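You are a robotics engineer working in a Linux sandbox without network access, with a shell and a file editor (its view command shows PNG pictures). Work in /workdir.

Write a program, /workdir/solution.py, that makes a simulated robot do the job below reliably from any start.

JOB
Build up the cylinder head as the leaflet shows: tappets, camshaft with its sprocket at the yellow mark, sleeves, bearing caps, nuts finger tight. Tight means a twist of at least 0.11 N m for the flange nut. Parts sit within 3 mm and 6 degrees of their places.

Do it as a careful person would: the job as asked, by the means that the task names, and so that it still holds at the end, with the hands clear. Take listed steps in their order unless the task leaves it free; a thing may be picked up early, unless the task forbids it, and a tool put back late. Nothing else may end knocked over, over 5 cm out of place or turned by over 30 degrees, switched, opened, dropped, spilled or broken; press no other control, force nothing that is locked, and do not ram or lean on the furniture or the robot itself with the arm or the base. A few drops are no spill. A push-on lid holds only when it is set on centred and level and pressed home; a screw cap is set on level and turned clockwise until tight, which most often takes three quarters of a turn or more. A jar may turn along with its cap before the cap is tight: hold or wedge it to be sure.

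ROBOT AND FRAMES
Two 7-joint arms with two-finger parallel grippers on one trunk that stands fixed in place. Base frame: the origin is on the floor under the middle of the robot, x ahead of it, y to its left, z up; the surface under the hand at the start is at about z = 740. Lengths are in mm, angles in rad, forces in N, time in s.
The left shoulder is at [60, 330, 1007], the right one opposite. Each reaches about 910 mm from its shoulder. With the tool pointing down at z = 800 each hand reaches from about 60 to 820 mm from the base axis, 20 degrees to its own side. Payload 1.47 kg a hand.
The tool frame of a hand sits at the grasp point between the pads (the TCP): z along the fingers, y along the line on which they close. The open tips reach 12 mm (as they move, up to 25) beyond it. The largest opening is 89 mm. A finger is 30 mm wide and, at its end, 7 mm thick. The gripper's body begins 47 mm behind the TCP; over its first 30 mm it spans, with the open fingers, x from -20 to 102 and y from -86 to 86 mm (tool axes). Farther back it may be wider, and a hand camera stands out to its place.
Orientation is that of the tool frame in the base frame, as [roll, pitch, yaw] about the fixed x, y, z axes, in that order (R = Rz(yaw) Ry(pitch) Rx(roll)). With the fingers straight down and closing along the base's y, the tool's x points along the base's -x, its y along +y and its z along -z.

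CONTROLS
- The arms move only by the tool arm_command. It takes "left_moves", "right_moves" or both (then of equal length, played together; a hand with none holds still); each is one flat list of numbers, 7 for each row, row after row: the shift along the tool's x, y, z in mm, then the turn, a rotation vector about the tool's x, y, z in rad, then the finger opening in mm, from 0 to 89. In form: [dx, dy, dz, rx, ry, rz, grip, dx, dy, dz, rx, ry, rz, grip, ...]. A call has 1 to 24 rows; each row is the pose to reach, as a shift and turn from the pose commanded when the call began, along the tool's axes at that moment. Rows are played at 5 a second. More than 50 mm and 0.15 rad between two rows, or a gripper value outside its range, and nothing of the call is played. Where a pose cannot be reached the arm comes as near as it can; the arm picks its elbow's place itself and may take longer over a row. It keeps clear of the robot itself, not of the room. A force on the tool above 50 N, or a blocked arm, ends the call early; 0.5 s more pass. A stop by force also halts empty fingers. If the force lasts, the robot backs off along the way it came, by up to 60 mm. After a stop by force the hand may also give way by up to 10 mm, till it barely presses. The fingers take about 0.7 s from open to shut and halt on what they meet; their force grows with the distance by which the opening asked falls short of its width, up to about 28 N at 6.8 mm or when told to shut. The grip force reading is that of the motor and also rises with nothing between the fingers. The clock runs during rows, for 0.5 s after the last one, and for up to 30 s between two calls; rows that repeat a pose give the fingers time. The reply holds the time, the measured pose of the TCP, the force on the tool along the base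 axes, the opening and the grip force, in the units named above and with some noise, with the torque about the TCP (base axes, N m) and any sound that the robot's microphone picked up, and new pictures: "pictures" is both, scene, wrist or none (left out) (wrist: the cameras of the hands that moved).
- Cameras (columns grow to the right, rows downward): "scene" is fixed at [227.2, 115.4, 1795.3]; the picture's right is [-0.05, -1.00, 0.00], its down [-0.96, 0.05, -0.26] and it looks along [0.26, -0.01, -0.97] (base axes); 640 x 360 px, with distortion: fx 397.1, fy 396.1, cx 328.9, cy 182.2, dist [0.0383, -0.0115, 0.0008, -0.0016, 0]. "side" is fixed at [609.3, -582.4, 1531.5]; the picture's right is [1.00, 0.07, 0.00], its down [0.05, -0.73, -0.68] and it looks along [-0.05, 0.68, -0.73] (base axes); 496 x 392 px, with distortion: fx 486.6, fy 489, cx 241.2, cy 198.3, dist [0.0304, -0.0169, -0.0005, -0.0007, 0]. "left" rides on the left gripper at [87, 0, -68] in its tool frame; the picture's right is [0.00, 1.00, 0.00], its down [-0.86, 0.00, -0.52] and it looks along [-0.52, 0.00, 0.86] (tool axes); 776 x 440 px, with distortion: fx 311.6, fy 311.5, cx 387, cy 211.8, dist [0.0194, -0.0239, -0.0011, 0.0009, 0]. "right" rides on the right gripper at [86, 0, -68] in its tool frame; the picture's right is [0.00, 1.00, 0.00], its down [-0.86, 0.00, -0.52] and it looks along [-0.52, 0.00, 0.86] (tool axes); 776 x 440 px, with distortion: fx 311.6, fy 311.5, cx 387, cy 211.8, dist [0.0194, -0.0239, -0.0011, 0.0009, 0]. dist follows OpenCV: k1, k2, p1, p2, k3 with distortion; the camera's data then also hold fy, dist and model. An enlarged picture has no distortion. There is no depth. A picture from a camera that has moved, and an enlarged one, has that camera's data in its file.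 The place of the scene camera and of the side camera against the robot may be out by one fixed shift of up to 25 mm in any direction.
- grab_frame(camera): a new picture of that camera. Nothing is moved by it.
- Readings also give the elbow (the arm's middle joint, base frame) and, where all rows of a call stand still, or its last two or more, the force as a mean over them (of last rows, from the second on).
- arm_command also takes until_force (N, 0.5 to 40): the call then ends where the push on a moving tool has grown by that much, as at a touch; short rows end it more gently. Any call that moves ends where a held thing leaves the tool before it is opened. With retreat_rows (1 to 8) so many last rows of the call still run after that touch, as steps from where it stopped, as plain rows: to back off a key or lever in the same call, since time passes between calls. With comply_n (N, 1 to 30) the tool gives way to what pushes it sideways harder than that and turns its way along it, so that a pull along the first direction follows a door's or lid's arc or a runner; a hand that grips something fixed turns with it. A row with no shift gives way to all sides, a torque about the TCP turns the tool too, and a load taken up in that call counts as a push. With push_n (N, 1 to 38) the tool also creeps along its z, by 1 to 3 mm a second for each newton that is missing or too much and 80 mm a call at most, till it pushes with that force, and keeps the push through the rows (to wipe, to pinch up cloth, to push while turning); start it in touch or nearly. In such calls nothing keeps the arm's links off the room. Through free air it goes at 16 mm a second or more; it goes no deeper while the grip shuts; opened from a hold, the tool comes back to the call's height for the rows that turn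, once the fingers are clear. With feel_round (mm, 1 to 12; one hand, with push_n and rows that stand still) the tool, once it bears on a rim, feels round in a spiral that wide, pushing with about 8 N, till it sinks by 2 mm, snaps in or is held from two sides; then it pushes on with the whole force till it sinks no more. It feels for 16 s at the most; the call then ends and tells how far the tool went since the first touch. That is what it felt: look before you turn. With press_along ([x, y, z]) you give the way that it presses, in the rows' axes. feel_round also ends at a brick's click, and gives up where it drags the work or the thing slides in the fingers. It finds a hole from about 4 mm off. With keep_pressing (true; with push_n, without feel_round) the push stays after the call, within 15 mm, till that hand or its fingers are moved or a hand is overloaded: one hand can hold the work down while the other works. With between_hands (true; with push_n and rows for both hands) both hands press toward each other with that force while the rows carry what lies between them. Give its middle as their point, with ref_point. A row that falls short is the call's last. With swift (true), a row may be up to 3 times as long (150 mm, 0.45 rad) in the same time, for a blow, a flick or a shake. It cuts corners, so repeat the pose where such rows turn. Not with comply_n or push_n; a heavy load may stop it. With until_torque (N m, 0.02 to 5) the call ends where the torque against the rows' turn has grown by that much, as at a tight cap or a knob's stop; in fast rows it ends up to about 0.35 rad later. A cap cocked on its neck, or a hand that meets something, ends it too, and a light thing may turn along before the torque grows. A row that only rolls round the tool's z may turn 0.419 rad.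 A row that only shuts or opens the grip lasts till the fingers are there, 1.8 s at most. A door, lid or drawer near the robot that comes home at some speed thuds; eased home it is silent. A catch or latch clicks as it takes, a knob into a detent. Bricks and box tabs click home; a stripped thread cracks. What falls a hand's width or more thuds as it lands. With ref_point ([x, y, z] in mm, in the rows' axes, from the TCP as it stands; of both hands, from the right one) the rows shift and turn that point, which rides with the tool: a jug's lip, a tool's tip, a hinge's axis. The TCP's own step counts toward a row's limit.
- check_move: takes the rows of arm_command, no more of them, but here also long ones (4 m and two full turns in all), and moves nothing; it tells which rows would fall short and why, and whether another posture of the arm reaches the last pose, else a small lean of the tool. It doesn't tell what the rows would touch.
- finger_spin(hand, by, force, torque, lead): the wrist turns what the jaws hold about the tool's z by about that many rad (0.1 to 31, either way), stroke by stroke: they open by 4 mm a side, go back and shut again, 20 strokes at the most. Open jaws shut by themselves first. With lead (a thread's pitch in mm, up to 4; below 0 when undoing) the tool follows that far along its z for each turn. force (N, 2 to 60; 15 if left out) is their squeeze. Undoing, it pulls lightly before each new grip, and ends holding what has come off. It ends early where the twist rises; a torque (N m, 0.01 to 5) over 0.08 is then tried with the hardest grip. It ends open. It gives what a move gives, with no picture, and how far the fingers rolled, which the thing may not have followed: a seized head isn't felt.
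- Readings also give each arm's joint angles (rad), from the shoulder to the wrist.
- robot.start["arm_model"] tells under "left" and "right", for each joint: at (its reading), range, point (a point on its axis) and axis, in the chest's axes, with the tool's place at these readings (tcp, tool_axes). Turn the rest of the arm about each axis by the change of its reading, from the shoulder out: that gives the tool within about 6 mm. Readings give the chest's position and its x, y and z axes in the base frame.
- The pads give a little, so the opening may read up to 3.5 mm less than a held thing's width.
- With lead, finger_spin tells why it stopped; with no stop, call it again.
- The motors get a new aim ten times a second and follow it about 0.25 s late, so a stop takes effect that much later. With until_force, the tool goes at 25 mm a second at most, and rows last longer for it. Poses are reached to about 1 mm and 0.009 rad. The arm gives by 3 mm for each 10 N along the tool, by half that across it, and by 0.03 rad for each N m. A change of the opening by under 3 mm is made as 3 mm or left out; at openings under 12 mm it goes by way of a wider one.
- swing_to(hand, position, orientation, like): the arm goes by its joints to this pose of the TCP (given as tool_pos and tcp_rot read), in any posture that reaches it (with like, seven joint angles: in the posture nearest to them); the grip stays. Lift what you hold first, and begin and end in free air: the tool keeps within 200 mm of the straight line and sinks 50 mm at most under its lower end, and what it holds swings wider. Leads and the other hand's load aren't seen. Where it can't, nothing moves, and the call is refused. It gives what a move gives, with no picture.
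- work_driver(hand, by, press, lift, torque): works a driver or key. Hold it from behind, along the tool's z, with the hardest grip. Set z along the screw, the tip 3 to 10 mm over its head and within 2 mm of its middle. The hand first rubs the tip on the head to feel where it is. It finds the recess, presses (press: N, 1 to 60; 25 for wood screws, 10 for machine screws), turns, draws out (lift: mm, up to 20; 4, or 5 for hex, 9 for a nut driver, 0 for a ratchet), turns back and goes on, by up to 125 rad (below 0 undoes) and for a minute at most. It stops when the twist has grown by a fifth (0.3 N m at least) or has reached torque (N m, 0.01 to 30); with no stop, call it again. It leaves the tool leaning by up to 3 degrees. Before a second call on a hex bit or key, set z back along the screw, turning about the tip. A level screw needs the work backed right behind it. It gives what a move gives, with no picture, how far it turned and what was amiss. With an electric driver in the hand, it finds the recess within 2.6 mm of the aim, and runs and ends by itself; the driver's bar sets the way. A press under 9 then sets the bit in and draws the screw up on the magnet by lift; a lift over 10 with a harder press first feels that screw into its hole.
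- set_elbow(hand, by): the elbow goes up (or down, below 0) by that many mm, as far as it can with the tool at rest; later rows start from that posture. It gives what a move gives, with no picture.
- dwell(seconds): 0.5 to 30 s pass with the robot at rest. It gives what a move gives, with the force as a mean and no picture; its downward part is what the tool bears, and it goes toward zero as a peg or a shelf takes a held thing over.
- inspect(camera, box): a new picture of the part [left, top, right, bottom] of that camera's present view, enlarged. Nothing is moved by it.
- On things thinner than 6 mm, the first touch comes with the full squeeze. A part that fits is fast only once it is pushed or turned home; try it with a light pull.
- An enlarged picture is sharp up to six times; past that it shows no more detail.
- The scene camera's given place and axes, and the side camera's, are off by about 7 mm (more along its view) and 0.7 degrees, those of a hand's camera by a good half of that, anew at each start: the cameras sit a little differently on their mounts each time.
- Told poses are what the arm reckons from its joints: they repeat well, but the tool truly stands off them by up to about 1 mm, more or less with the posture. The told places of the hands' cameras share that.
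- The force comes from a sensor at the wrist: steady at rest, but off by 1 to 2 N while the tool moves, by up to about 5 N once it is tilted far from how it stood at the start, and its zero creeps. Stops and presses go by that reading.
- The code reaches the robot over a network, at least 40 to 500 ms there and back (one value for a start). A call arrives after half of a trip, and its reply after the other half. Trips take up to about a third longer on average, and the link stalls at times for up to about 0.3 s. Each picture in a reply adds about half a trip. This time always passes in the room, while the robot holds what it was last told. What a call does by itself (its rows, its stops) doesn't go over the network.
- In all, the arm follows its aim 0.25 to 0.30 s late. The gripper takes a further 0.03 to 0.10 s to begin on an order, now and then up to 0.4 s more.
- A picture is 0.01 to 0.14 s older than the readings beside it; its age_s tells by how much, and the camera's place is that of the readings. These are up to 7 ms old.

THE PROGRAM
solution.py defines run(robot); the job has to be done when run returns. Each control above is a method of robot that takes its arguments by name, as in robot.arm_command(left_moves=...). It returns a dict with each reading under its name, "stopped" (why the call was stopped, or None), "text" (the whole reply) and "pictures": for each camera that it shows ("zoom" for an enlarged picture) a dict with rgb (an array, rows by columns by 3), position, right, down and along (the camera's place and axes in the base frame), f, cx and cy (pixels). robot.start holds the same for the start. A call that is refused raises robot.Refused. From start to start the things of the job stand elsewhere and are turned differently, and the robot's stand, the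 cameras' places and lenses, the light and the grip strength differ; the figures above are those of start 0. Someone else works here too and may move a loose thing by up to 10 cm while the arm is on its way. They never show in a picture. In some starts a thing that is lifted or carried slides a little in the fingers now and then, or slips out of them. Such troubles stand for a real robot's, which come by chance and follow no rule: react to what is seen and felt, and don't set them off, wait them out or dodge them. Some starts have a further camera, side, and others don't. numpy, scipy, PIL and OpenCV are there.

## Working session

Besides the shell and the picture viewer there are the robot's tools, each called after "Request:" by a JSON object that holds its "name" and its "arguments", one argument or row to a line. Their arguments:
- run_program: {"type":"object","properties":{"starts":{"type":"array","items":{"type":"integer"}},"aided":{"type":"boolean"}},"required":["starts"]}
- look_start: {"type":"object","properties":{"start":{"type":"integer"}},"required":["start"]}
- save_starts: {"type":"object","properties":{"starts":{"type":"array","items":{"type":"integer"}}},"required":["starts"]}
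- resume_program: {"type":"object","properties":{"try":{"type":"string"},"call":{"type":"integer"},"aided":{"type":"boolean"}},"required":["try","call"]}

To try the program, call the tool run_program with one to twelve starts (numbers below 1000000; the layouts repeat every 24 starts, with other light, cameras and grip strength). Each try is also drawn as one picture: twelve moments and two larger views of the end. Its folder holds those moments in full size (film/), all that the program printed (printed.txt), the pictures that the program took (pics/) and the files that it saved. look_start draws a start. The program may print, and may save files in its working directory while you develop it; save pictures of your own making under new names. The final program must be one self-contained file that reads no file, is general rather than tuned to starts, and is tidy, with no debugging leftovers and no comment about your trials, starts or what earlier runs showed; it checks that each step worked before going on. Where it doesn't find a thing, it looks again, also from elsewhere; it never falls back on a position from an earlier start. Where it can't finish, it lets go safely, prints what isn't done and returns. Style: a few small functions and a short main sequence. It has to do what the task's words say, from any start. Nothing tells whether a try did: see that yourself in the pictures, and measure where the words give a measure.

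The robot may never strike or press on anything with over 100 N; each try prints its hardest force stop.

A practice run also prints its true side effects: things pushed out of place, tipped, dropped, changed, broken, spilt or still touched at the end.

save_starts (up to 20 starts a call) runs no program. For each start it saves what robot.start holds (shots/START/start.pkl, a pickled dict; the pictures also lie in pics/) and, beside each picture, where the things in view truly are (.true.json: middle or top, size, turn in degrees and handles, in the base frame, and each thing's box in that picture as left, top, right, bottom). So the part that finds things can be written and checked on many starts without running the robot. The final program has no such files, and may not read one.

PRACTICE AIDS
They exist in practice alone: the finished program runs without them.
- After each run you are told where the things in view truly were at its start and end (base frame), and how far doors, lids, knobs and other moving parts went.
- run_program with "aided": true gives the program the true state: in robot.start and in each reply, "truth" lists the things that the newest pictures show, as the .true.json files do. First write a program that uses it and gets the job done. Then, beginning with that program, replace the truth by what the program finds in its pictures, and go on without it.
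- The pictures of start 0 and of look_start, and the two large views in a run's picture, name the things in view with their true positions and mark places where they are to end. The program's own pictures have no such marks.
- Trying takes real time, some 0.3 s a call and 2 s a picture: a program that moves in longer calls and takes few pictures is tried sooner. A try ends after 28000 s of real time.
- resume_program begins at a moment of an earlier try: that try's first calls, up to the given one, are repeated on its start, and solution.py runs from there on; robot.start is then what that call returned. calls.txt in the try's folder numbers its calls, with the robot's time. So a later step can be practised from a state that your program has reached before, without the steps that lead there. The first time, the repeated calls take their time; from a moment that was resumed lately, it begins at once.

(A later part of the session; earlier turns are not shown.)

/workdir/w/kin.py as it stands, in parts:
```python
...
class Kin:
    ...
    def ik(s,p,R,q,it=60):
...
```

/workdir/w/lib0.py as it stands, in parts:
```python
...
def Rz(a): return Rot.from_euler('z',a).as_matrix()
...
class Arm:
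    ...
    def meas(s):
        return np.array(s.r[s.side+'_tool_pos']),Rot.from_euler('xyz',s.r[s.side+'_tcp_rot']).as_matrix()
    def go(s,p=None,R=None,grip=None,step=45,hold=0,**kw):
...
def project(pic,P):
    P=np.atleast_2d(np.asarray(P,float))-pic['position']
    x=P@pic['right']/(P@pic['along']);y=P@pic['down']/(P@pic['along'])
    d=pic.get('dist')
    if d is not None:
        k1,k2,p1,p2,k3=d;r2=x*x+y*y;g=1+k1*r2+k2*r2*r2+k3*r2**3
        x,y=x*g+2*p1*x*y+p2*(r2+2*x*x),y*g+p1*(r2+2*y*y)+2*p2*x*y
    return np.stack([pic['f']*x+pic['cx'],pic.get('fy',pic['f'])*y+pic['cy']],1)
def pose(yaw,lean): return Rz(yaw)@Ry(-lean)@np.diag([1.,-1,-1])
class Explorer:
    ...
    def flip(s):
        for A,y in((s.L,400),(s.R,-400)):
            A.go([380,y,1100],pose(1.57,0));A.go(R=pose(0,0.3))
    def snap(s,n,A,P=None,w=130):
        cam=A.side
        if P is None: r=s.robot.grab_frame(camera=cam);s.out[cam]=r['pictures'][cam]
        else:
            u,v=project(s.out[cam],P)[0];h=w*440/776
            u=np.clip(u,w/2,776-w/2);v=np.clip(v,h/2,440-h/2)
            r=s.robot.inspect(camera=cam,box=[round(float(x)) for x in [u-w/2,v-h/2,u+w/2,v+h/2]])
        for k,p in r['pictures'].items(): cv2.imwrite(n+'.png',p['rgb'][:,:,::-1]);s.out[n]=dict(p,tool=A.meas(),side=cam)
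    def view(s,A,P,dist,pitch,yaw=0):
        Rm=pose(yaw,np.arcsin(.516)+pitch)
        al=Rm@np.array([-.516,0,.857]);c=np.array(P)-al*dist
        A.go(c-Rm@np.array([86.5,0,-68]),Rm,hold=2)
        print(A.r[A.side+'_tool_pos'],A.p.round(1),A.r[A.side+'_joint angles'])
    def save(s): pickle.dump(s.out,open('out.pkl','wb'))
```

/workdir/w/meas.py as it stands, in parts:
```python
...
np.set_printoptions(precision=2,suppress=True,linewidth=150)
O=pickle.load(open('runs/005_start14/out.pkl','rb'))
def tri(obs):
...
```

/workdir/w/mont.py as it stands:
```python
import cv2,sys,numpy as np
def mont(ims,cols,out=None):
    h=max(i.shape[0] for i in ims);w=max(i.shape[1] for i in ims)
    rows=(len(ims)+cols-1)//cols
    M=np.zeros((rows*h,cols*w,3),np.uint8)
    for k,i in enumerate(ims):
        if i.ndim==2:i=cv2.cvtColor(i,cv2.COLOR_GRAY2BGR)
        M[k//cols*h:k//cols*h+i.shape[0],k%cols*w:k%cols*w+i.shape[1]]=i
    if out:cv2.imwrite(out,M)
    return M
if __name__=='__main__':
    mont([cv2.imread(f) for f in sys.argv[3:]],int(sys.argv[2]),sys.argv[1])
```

View /workdir/w/a.png

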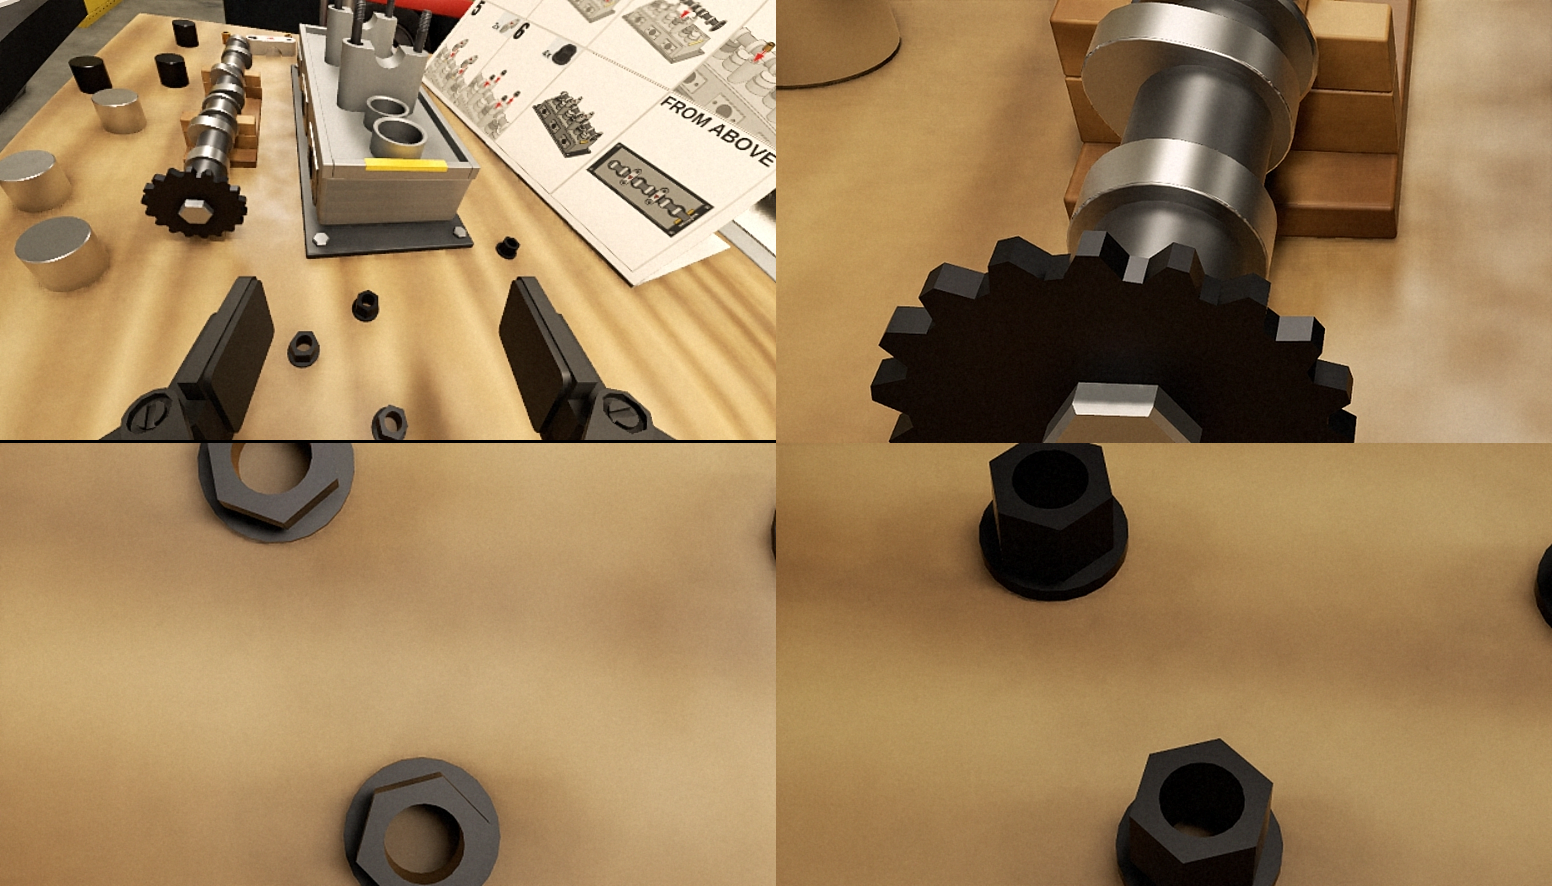

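```bash
cd /workdir
cat w/kin.py | sed '/^if __name__/,$d' >> w/lib0.py
cat >> w/lib0.py <<'E'
def posture(kin,side,p,R):
    sg=1 if side=='right' else -1
    b=np.arctan2(p[1]+330*sg,p[0]-60)
    q=np.array([sg*b,.2,0,1.5,0,1.2,0.])
    for _ in range(3):
        q[2]=0;q,e=kin.ik(p,R,q)
    return q,e
def swing(A,p,R):
    kin=Kin(A.robot.start,A.side);q,e=posture(kin,A.side,np.array(p,float),R)
    try:
        A.r=A.robot.swing_to(hand=A.side,position=[float(x) for x in p],orientation=[float(x) for x in Rot.from_matrix(R).as_euler('xyz')],like=[float(x) for x in q])
    except Exception as ex: print('refused',ex,q.round(2),e);return
    A.p,A.R=A.meas()
    print('swing',np.round(p,1),A.p,q.round(2),A.r[A.side+'_joint angles'],A.r['time_s'],A.r['stopped'])
E
cat w/lib0.py > solution.py; cat >> solution.py <<'E'
def run(robot):
    E=Explorer(robot);L,R=E.L,E.R
    try:
      swing(L,[400,450,1080],pose(0,0));swing(R,[400,-450,1080],pose(0,0))
      H=np.array([550,-85,815.])
      for k,(pitch,yaw,d) in enumerate([(-.1,0.4,240),(-.5,0.4,260),(-.5,1.6,260),(-.5,-0.9,260)]):
        E.view(R,H,d,pitch,yaw);E.snap(f'h{k}',R)
        for i,y in enumerate([-90,0,90]):E.snap(f'h{k}_{i}',R,H+[y*.1,y,20],190)
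      C=np.array([420,-81,774.])
      for k,(pitch,yaw,d) in enumerate([(-.05,0,300),(-.8,0,260)]):
        E.view(R,C,d,pitch,yaw);E.snap(f'c{k}',R)
        for i,y in enumerate([-105,0,105]):E.snap(f'c{k}_{i}',R,C+[y*.1,y,0],170)
      E.view(R,[453,-315,746],200,-.7);E.snap('n',R);E.snap('n_0',R,[453,-315,746]);E.snap('n_1',R,[334,-233,754])
      R.go([400,-450,1080],pose(0,0))
      print(R.r['right_joint angles'])
      for k,(pitch,yaw) in enumerate([(-.1,0),(-.9,-1.3),(-.8,0)]):
        E.view(L,[481,143,750],220,pitch,yaw);E.snap(f'b{k}',L);E.snap(f'b{k}_0',L,[481,143,750],200);E.snap(f's{k}_0',L,[511,187,750])
      # fingers seen by the other hand
      L.go([450,110,960],pose(0,0),grip=30)
      E.view(R,[450,110,1000],300,1.0,1.57);E.snap('g0',R);E.snap('g0_0',R,[450,110,975],200);E.snap('g0l',L)
      L.go(R=pose(1.57,0));E.snap('g1',R);E.snap('g1_0',R,[450,110,975],200)
      L.go(grip=89,hold=4);E.snap('g2',R);E.snap('g2_0',R,[450,110,975],200)
      L.go(grip=0,hold=6);E.snap('g3',R);E.snap('g3_0',R,[450,110,975],200);E.snap('g3l',L);print(L.r['text'])
    finally:E.save()
E
```

```text
(no output)
```

Request:
{"name": "run_program", "arguments": {
  "starts": [14],
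  "aided": true
}}

```text
start 14: the program ran to its end; ended at 61 s after 64 calls; force stops 0; side effects: none; picture: runs/006_start14/film.png
truly, at the start (base frame, mm): small tappet middle [370.0, 150.0, 754.0], turned -105.0 degrees; large tappet middle [333.0, -70.0, 754.0], turned 161.0 degrees; large tappet middle [300.0, -164.0, 754.0], turned 53.0 degrees; small tappet middle [365.0, 23.0, 754.0], turned 164.0 degrees; small tappet middle [296.0, 4.0, 754.0], turned -32.0 degrees; large tappet middle [334.0, -233.0, 754.0], turned -106.0 degrees; camshaft middle [420.0, -81.0, 774.0], turned -96.0 degrees; dowel sleeve middle [420.0, 165.0, 748.0], turned -45.0 degrees; bearing cap middle [666.0, 170.0, 750.0], turned -31.0 degrees; dowel sleeve middle [511.0, 187.0, 748.0], turned 20.0 degrees; bearing cap middle [481.0, 143.0, 750.0], turned -82.0 degrees; flange nut middle [495.0, -298.0, 746.0], turned 40.0 degrees; flange nut middle [629.0, -275.0, 746.0], turned 61.0 degrees; flange nut middle [453.0, -315.0, 746.0], turned 135.0 degrees; flange nut middle [487.0, -363.0, 746.0], turned 55.0 degrees; camshaft rest middle [421.0, -65.0, 757.0], turned -96.0 degrees
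truly, at the end (base frame, mm): small tappet middle [370.0, 150.0, 754.0], turned -105.0 degrees; large tappet middle [333.0, -70.0, 754.0], turned 161.0 degrees; large tappet middle [300.0, -164.0, 754.0], turned 53.0 degrees; small tappet middle [365.0, 23.0, 754.0], turned 164.0 degrees; small tappet middle [296.0, 4.0, 754.0], turned -32.0 degrees; large tappet middle [334.0, -233.0, 754.0], turned -106.0 degrees; camshaft middle [420.0, -81.0, 774.0], turned -96.0 degrees; dowel sleeve middle [420.0, 165.0, 748.0], turned -45.0 degrees; bearing cap middle [666.0, 170.0, 750.0], turned -31.0 degrees; dowel sleeve middle [511.0, 187.0, 748.0], turned 20.0 degrees; bearing cap middle [481.0, 143.0, 750.0], turned -82.0 degrees; flange nut middle [495.0, -298.0, 746.0], turned 40.0 degrees; flange nut middle [629.0, -275.0, 746.0], turned 61.0 degrees; flange nut middle [453.0, -315.0, 746.0], turned 135.0 degrees; flange nut middle [487.0, -363.0, 746.0], turned 55.0 degrees; camshaft rest middle [421.0, -65.0, 757.0], turned -96.0 degrees
swing [ 400  450 1080] [ 399.7  450.1 1080.1] [-0.34 -0.4   0.    2.11  0.    1.43 -0.34] [-0.351, -0.398, 0.009, 2.107, 0.003, 1.435, -0.337] 3.2 None
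swing [ 400 -450 1080] [ 400.2 -450.5 1080.5] [-0.34 -0.4   0.    2.11  0.    1.43 -0.34] [-0.351, -0.398, 0.009, 2.107, 0.003, 1.433, -0.346] 6.3 None
[527.2, -93.8, 954.9] [526.8 -94.8 955.4] [-0.045, -0.066, 0.518, 2.314, -0.005, 0.445, 0.084]
[588.7, -68.9, 970.9] [587.8 -69.  971.7] [0.052, 0.414, 0.506, 1.548, -0.218, 1.192, 0.195]
[549.4, -43.6, 970.7] [548.8 -43.9 971.7] [-0.113, 0.401, 0.761, 1.634, -0.26, 1.197, -0.904]
[576.2, -116.8, 971.4] [ 575.5 -117.2  971.7] [0.112, 0.3, 0.342, 1.667, -0.152, 1.183, 1.4]
[391.5, -80.9, 972.2] [390.8 -81.  972.9] [0.269, -0.469, 0.48, 2.58, -0.201, 0.63, 0.887]
[506.2, -81.0, 911.0] [505.6 -81.  911.6] [0.206, 0.386, 0.298, 1.693, 0.01, 1.309, 0.494]
[485.2, -314.9, 844.8] [ 485.7 -315.   845.5] [-0.08, 0.141, 0.113, 2.222, -0.009, 0.934, 0.042]
[-0.223, -0.401, -0.094, 2.108, -0.033, 1.435, -0.302]
[452.9, 142.1, 870.0] [453.8 143.  870.5] [-0.457, -0.241, 0.976, 2.67, -0.115, 0.222, 0.644]
[498.4, 78.1, 853.1] [499.1  77.9 853.4] [-0.077, 0.637, 0.866, 1.714, -0.661, 1.393, -0.29]
[536.9, 141.8, 860.0] [537.9 143.  859.7] [-0.25, 0.55, 0.709, 1.731, -0.255, 1.232, 0.531]
[450.1, -76.6, 1073.4] [ 449.9  -77.1 1073.7] [0.744, -0.12, -0.693, 2.395, 1.531, 1.452, -2.302]
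time_s: 60.4
left_tool_pos: [448.8, 109.9, 959.3]
left_tcp_rot: [-3.14, 0.0, 1.564]
left_wrist_force: [0.2, -0.3, -0.1]
left_mean force: [0.18, -0.31, -0.05]
left_torque: [0.05, 0.02, -0.01]
left_finger_gap: 0.0
left_finger_force: 20.4
left_joint angles: [-0.513, -0.119, 0.995, 2.133, 0.113, 1.079, 1.99]
left_elbow: [76.3, 289.1, 1301.1]
right_tool_pos: [449.9, -76.8, 1073.4]
right_tcp_rot: [3.115, -1.538, 1.59]
right_wrist_force: [1.5, -1.5, -1.3]
right_mean force: [1.49, -1.63, -1.26]
right_torque: [0.22, 0.03, 0.26]
right_finger_gap: 88.9
right_finger_force: 0.1
right_joint angles: [0.744, -0.12, -0.691, 2.395, 1.531, 1.45, -2.302]
right_elbow: [86.0, -351.0, 1303.0]
left joints allow a turn about the tool's z of: [5.061, -1.745]
chest position: [-0.1, -0.1, 1007.2]
chest axes: [[1.0, 0.0, 0.0], [0.0, 1.0, 0.0], [0.0, 0.0, 1.0]]
```

```bash
cd /workdir; d=runs/006_start14; python3 w/mont.py w/a.png 3 $d/c0_2.png $d/c0_1.png $d/c0_0.png $d/c1_2.png $d/c1_1.png $d/c1_0.png $d/b0_0.png $d/b1_0.png $d/s2_0.png $d/g0_0.png $d/g1_0.png $d/g2_0.png
```

```text
(no output)
```

View /workdir/w/a.png

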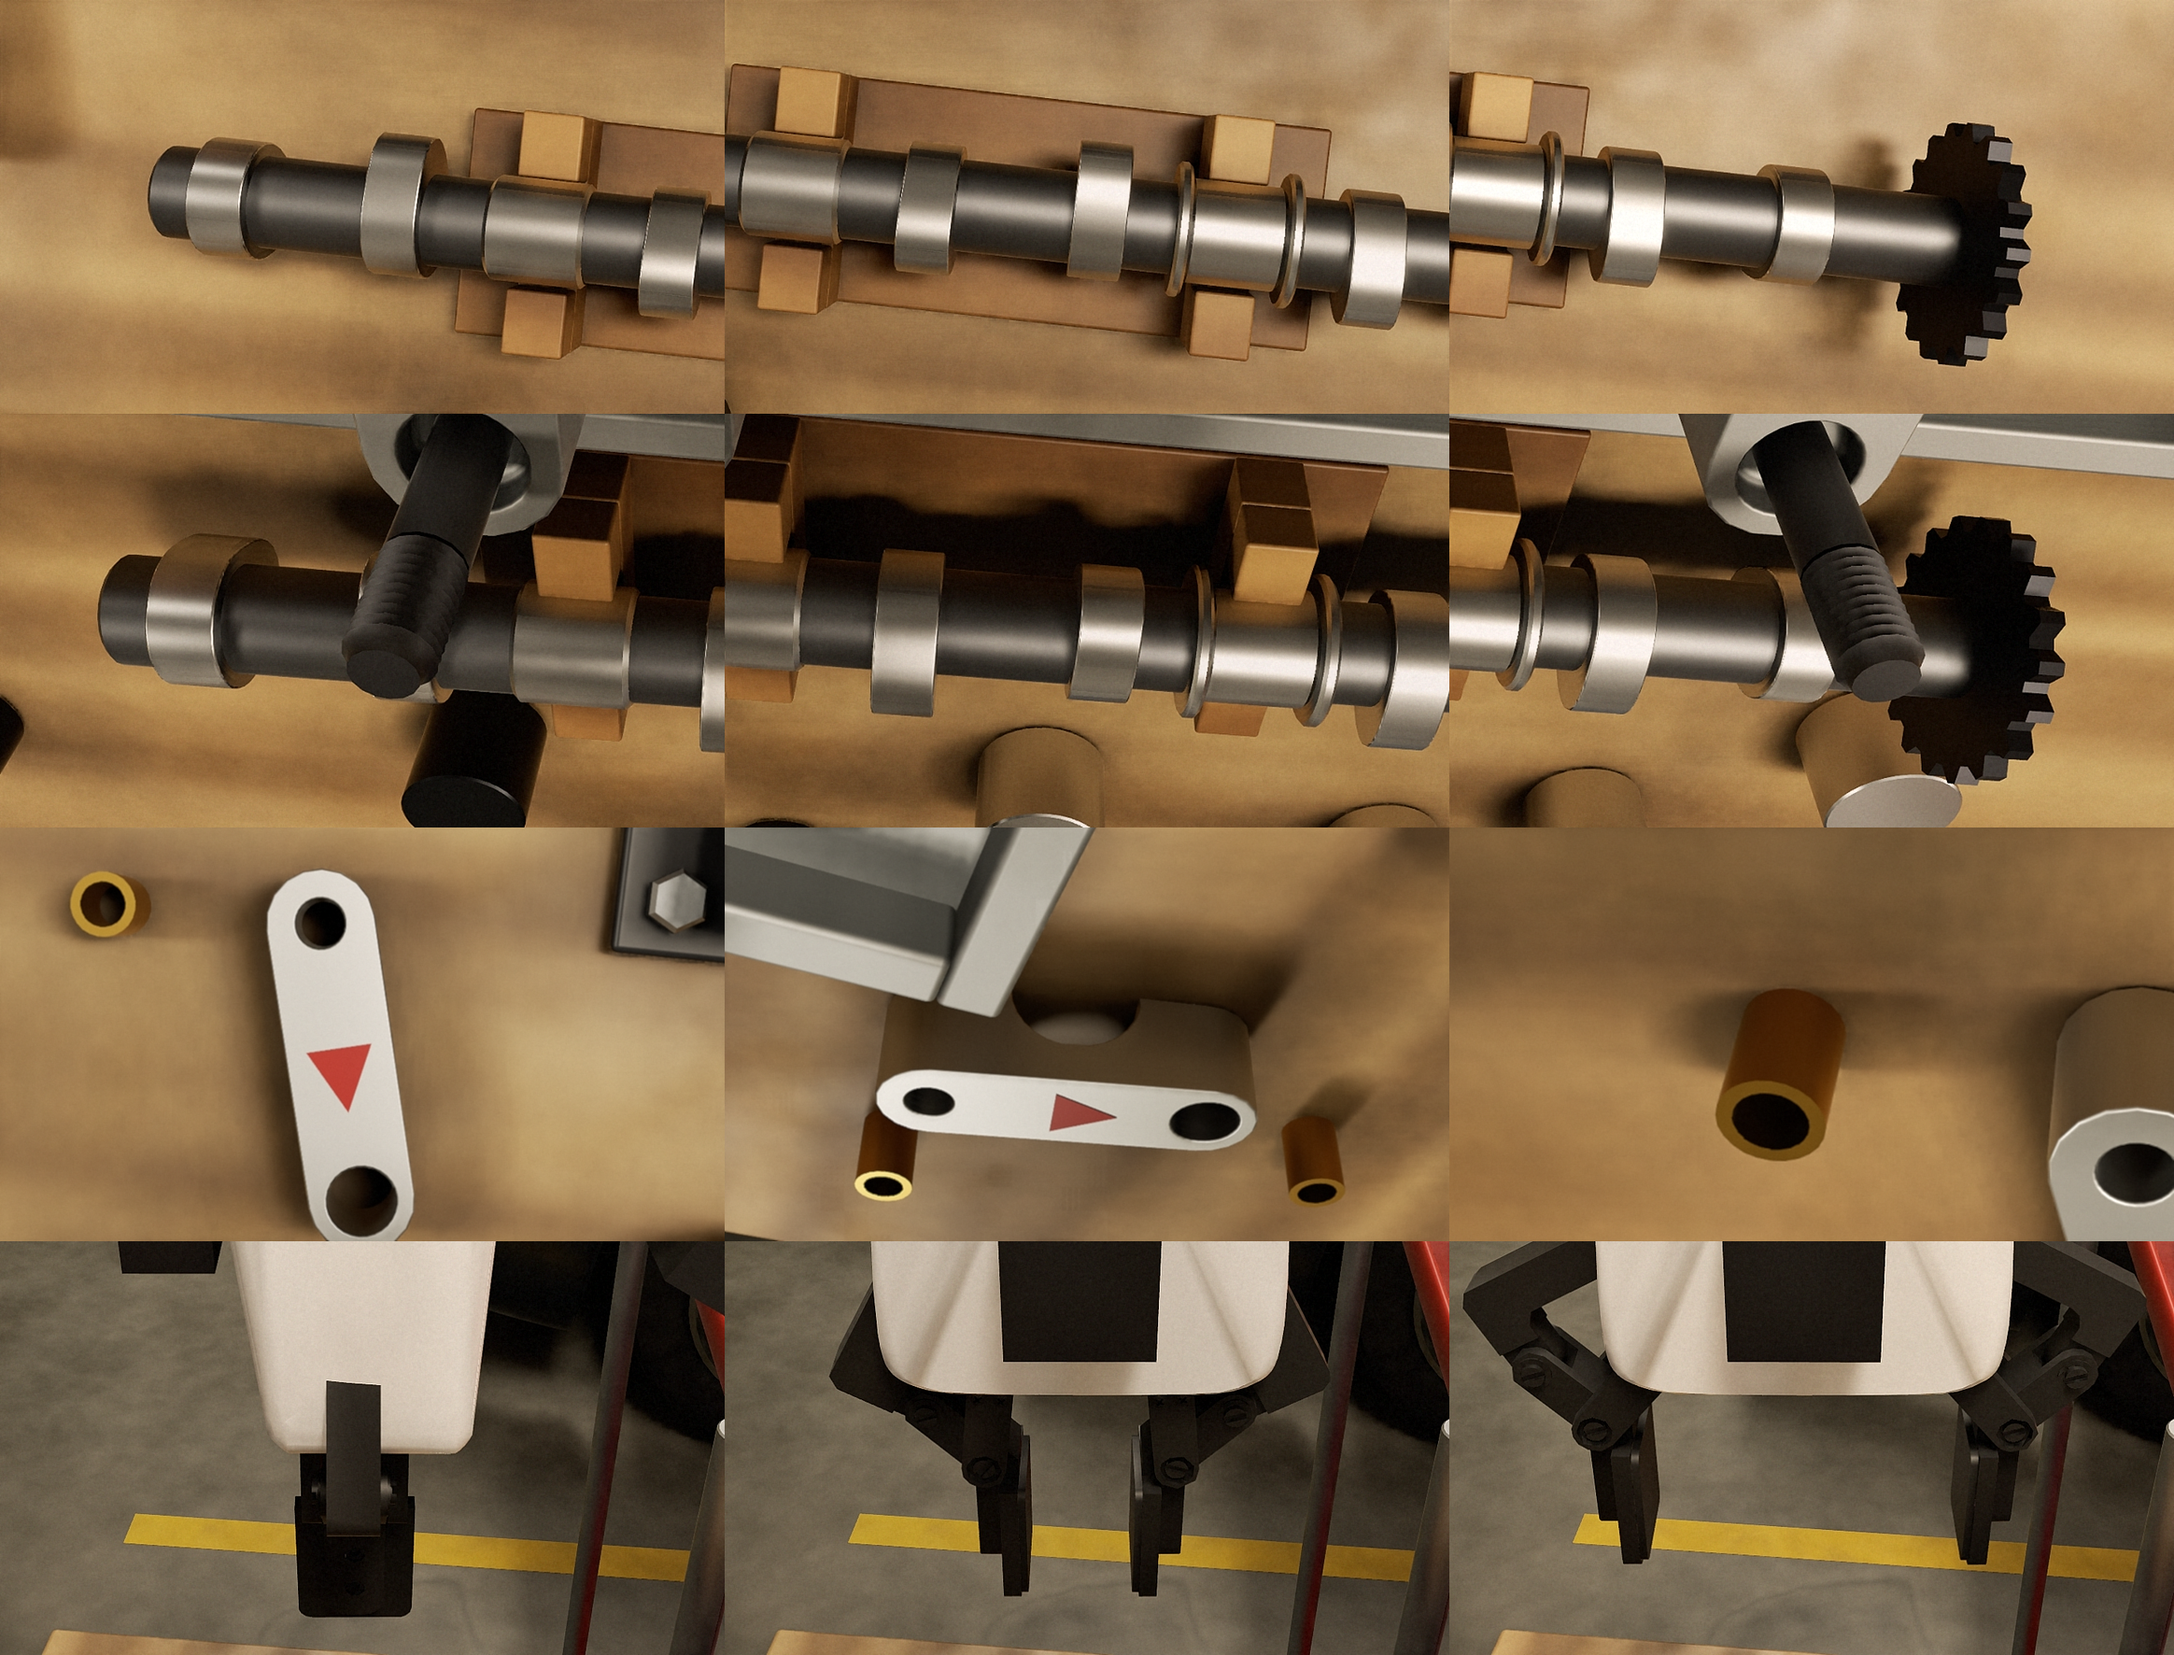

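```bash
cd /workdir
cat > w/bahead.py <<'E'
import sys;sys.path.insert(0,'w')
from lib0 import *
from scipy.optimize import least_squares
from scipy.ndimage import map_coordinates,gaussian_filter
from mont import mont
np.set_printoptions(precision=2,suppress=True,linewidth=170)
V=[]
for run in('005','006'):
    O=pickle.load(open(f'runs/{run}_start14/out.pkl','rb'))
    for n,p in O.items():
        if n[0]=='h' and '_' in n and not(run=='005' and n[-1] in '13'):
            p['g']=cv2.GaussianBlur(p['rgb'].astype(np.float32).mean(2),(0,0),1.);p['n']=run+n;p['grp']=run+n[:2];V.append(p)
G=sorted({p['grp'] for p in V})
def proj(p,P,cal,dv):
    Rc=np.c_[p['right'],p['down'],p['along']];tp,tR=p['tool']
    # correction in tool frame
    c=p['position']+tR@cal[:3]+dv[:3];Rc=Rot.from_rotvec(dv[3:]/300).as_matrix()@Rot.from_rotvec(tR@cal[3:]/300).as_matrix()@Rc
    Q=(P-c)@Rc
    return Q[:,:2]/Q[:,2:]*p['f']+[p['cx'],p['cy']],c
names=['x','y','z','yaw','b1','b2','b3','rSo','rSi','rLo','rLi','su','sv','sz','sr','tz','tr','cr','tv']
x0=np.array([549.5,-85,813,-96,18,80,116,17.5,15.2,20,17.7,49,25,874,3,848,10,6.5,26.])
def model(x):
    m=dict(zip(names,x));P=[];T=[];S=[];I=[]
    def circ(u,v,z,r,s,i,a0=0,a1=360,n=48):
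        a=np.radians(a0+(np.arange(n)+.5)*(a1-a0)/n);P.append(np.c_[u+r*np.cos(a),v+r*np.sin(a),z+0*a]);T.append(np.c_[np.cos(a),np.sin(a),0*a]);S.append(s+0*a);I.append(i+0*a)
    for u,k in zip([-m['b3'],-m['b2'],-m['b1'],m['b1'],m['b2'],m['b3']],'SLLSSL'):
        circ(u,0,m['z'],m[f'r{k}o'],-1,0);circ(u,0,m['z'],m[f'r{k}i'],1,1)
    for u in(-m['su'],m['su']):
        for s in(-1,1):
            circ(u,s*m['sv'],m['sz'],m['sr'],-1,2,n=32);circ(u,s*m['tv'],m['tz'],m['tr'],-1,3,0 if s>0 else 180,180 if s>0 else 360,24)
        circ(u,-m['sv'],m['tz'],m['cr'],1,4,n=32)
    R=Rz(np.radians(m['yaw']))
    return np.vstack(P)@R.T+[m['x'],m['y'],0],np.vstack(T)@R.T,np.concatenate(S),np.concatenate(I)
def unpack(z):
    return z[:len(names)],z[len(names):len(names)+6],z[len(names)+6:].reshape(-1,6)
z=np.r_[x0,np.zeros(6+6*len(G))]
# coarse: per-view shift
shift={}
for it,rng in enumerate([8,6,4,3,2,2]):
    x,cal,dv=unpack(z);P,T,S,I=model(x);obs=[]
    for p in V:
        d=dv[G.index(p['grp'])];uv,c=proj(p,P,cal,d);t=proj(p,P+np.cross([0,0,1],T)*.1,cal,d)[0]-uv
        n=np.c_[-t[:,1],t[:,0]];n/=np.linalg.norm(n,axis=1)[:,None]
        o=proj(p,P+T*.1,cal,d)[0]-uv;n*=np.sign((n*o).sum(1))[:,None]
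        ok=(uv>25).all(1)&(uv<[750,415]).all(1)
        sh=np.zeros(2)
        if it==0:
            gy,gx=np.gradient(cv2.GaussianBlur(p['g'],(0,0),1.5));best=-1e9
            k=ok&(I<2)
            for a in range(-24,25):
                for b in range(-24,25):
                    q=(uv[k]+[a,b]).round().astype(int);s=np.clip((gx[q[:,1],q[:,0]]*n[k,0]+gy[q[:,1],q[:,0]]*n[k,1])*S[k],-4,4).sum()
                    if s>best:best=s;sh=np.array([a,b])
        s=np.arange(-rng,rng+.01,.25);q=(uv+sh)[:,None]+n[:,None]*s[None,:,None]
        pr=map_coordinates(p['g'],[q[...,1],q[...,0]],order=3,mode='nearest');g=np.gradient(pr,.25,axis=1)*S[:,None]
        j=g.argmax(1);ok&=(j>0)&(j<len(s)-1)&(g.max(1)>2.5)
        e=q[np.arange(len(q)),j];obs.append((p,np.where(ok)[0],e[ok],n[ok]))
    def res(z):
        x,cal,dv=unpack(z);P=model(x)[0]
        return np.concatenate([((proj(p,P[k],cal,dv[G.index(p['grp'])])[0]-e)*n).sum(1) for p,k,e,n in obs]+[dv[:,:3].ravel()*1.5,dv[:,3:].ravel()*3,cal*.1])
    r=least_squares(res,z,loss='soft_l1' if it<2 else 'cauchy',f_scale=1 if it<3 else .7,max_nfev=12);z=r.x
    print(it,np.median(np.abs(r.fun)),len(r.fun))
x,cal,dv=unpack(z);print({k:round(v,2) for k,v in zip(names,x.tolist())});print(cal);
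for g,d in zip(G,dv):print(g,d)
ims=[]
for p in V[::5][:4]:
    im=p['rgb'][:,:,::-1].copy()
    for u in proj(p,model(x)[0],cal,dv[G.index(p['grp'])])[0]: cv2.circle(im,(int(u[0]*16),int(u[1]*16)),14,(0,0,255),-1,cv2.LINE_AA,4)
    ims.append(im)
mont(ims,2,'w/a.png')
E
time python3 w/bahead.py
```

```text
0 0.8339724051650527 5639
1 0.3853558394841864 5927
2 0.16663438067451425 5997
3 0.2177956713269712 5984
4 0.23803302354166575 5947
5 0.24308347778417091 5950
{'x': 550.87, 'y': -88.17, 'z': 815.63, 'yaw': -96.07, 'b1': 19.04, 'b2': 81.19, 'b3': 119.29, 'rSo': 17.54, 'rSi': 15.28, 'rLo': 20.04, 'rLi': 17.78, 'su': 50.11, 'sv': 26.06, 'sz': 878.88, 'sr': 3.0, 'tz': 849.42, 'tr': 9.71, 'cr': 6.66, 'tv': 25.94}
[ 4.73 -0.55 -3.8  -1.38  0.47 -1.34]
005h0 [-0.02  0.15  0.04 -0.07 -0.13  0.06]
005h1 [-0.18 -0.09  0.08  0.07 -0.39 -0.29]
005h2 [ 0.05 -0.21 -0.22 -0.16  0.18  0.19]
005h3 [-0.01 -0.02  0.1  -0.6   0.23  0.15]
005h4 [ 0.16  0.04 -0.14 -0.21  0.08  0.11]
006h0 [-0.11  0.1  -0.06 -0.12 -0.06 -0.03]
006h1 [ 0.13  0.18 -0.01 -0.02 -0.13 -0.2 ]
006h2 [-0.03 -0.    0.19 -0.39 -0.01 -0.12]
006h3 [-0.01 -0.14  0.01 -0.19 -0.51 -0.04]
real	0m11.599s
user	0m17.739s
sys	0m0.260s
```

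View /workdir/w/a.png

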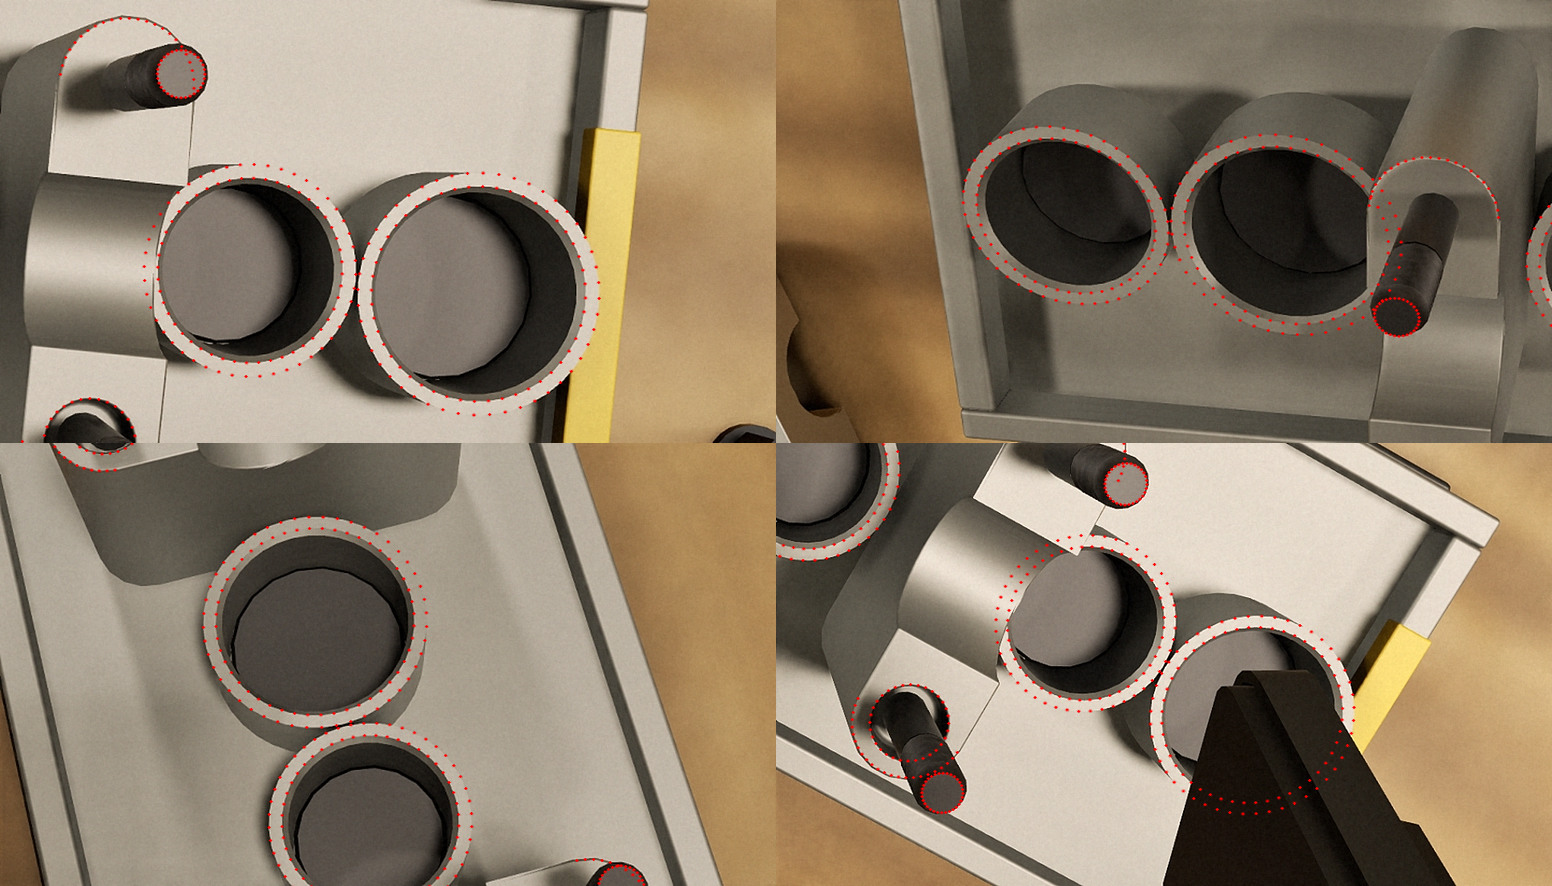

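```bash
cd /workdir
cat > w/m2.py <<'E'
import sys;sys.path.insert(0,'w')
from lib0 import *
from mont import mont
cal=np.array([4.73,-.55,-3.8,-1.38,.47,-1.34])
def fix(p):
    p=dict(p);tp,tR=p['tool'];W=Rot.from_rotvec(tR@cal[3:]/300).as_matrix();p['position']=p['position']+tR@cal[:3]
    for k in('right','down','along'):p[k]=W@p[k]
    return p
def ortho(pics,c,yaw,w,h,s,step=10):
    U,V=np.meshgrid(np.arange(-w,w,s),np.arange(h,-h,-s));P=np.c_[U.ravel(),V.ravel(),0*U.ravel()]@Rz(np.radians(yaw)).T+c
    out=np.zeros((*U.shape,3),np.uint8)
    for p in pics:
        uv=project(p,P).astype(np.float32).reshape(*U.shape,2);im=cv2.remap(p['rgb'][:,:,::-1],uv,None,cv2.INTER_LINEAR)
        m=(uv>1).all(2)&(uv<[774,438]).all(2);out[m]=im[m]
    for u in range(-int(w/step)*step,int(w)+1,step):
        x=int((u+w)/s);cv2.line(out,(x,0),(x,25),(0,255,0));cv2.putText(out,str(u),(x-10,38),0,.35,(0,255,0))
    for v in range(-int(h/step)*step,int(h)+1,step):
        y=int((h-v)/s);cv2.line(out,(0,y),(15,y),(0,255,0));cv2.putText(out,str(v),(18,y+3),0,.35,(0,255,0))
    return out
if __name__=='__main__':
  O=pickle.load(open('runs/006_start14/out.pkl','rb'));O5=pickle.load(open('runs/005_start14/out.pkl','rb'))
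  a=ortho([fix(O[f'c0_{i}']) for i in range(3)],[420,-81,774],-96,160,35,.2)
  b=ortho([fix(O5['n0_0'])],[453,-315,751.5],0,12,12,.06,2)
  c=ortho([O['b0_0']],[481,143,760],8,45,18,.09,5)
  d=ortho([O['s0_0']],[511,187,756],0,12,12,.12,2)
  M=np.zeros((760,1610,3),np.uint8);M[:a.shape[0],:a.shape[1]]=a;M[355:355+b.shape[0],:b.shape[1]]=b;M[355:355+c.shape[0],402:402+c.shape[1]]=c;M[355:355+d.shape[0],1405:1405+d.shape[1]]=d
  cv2.imwrite('w/a.png',M)
E
python3 w/m2.py
```

```text
(no output)
```

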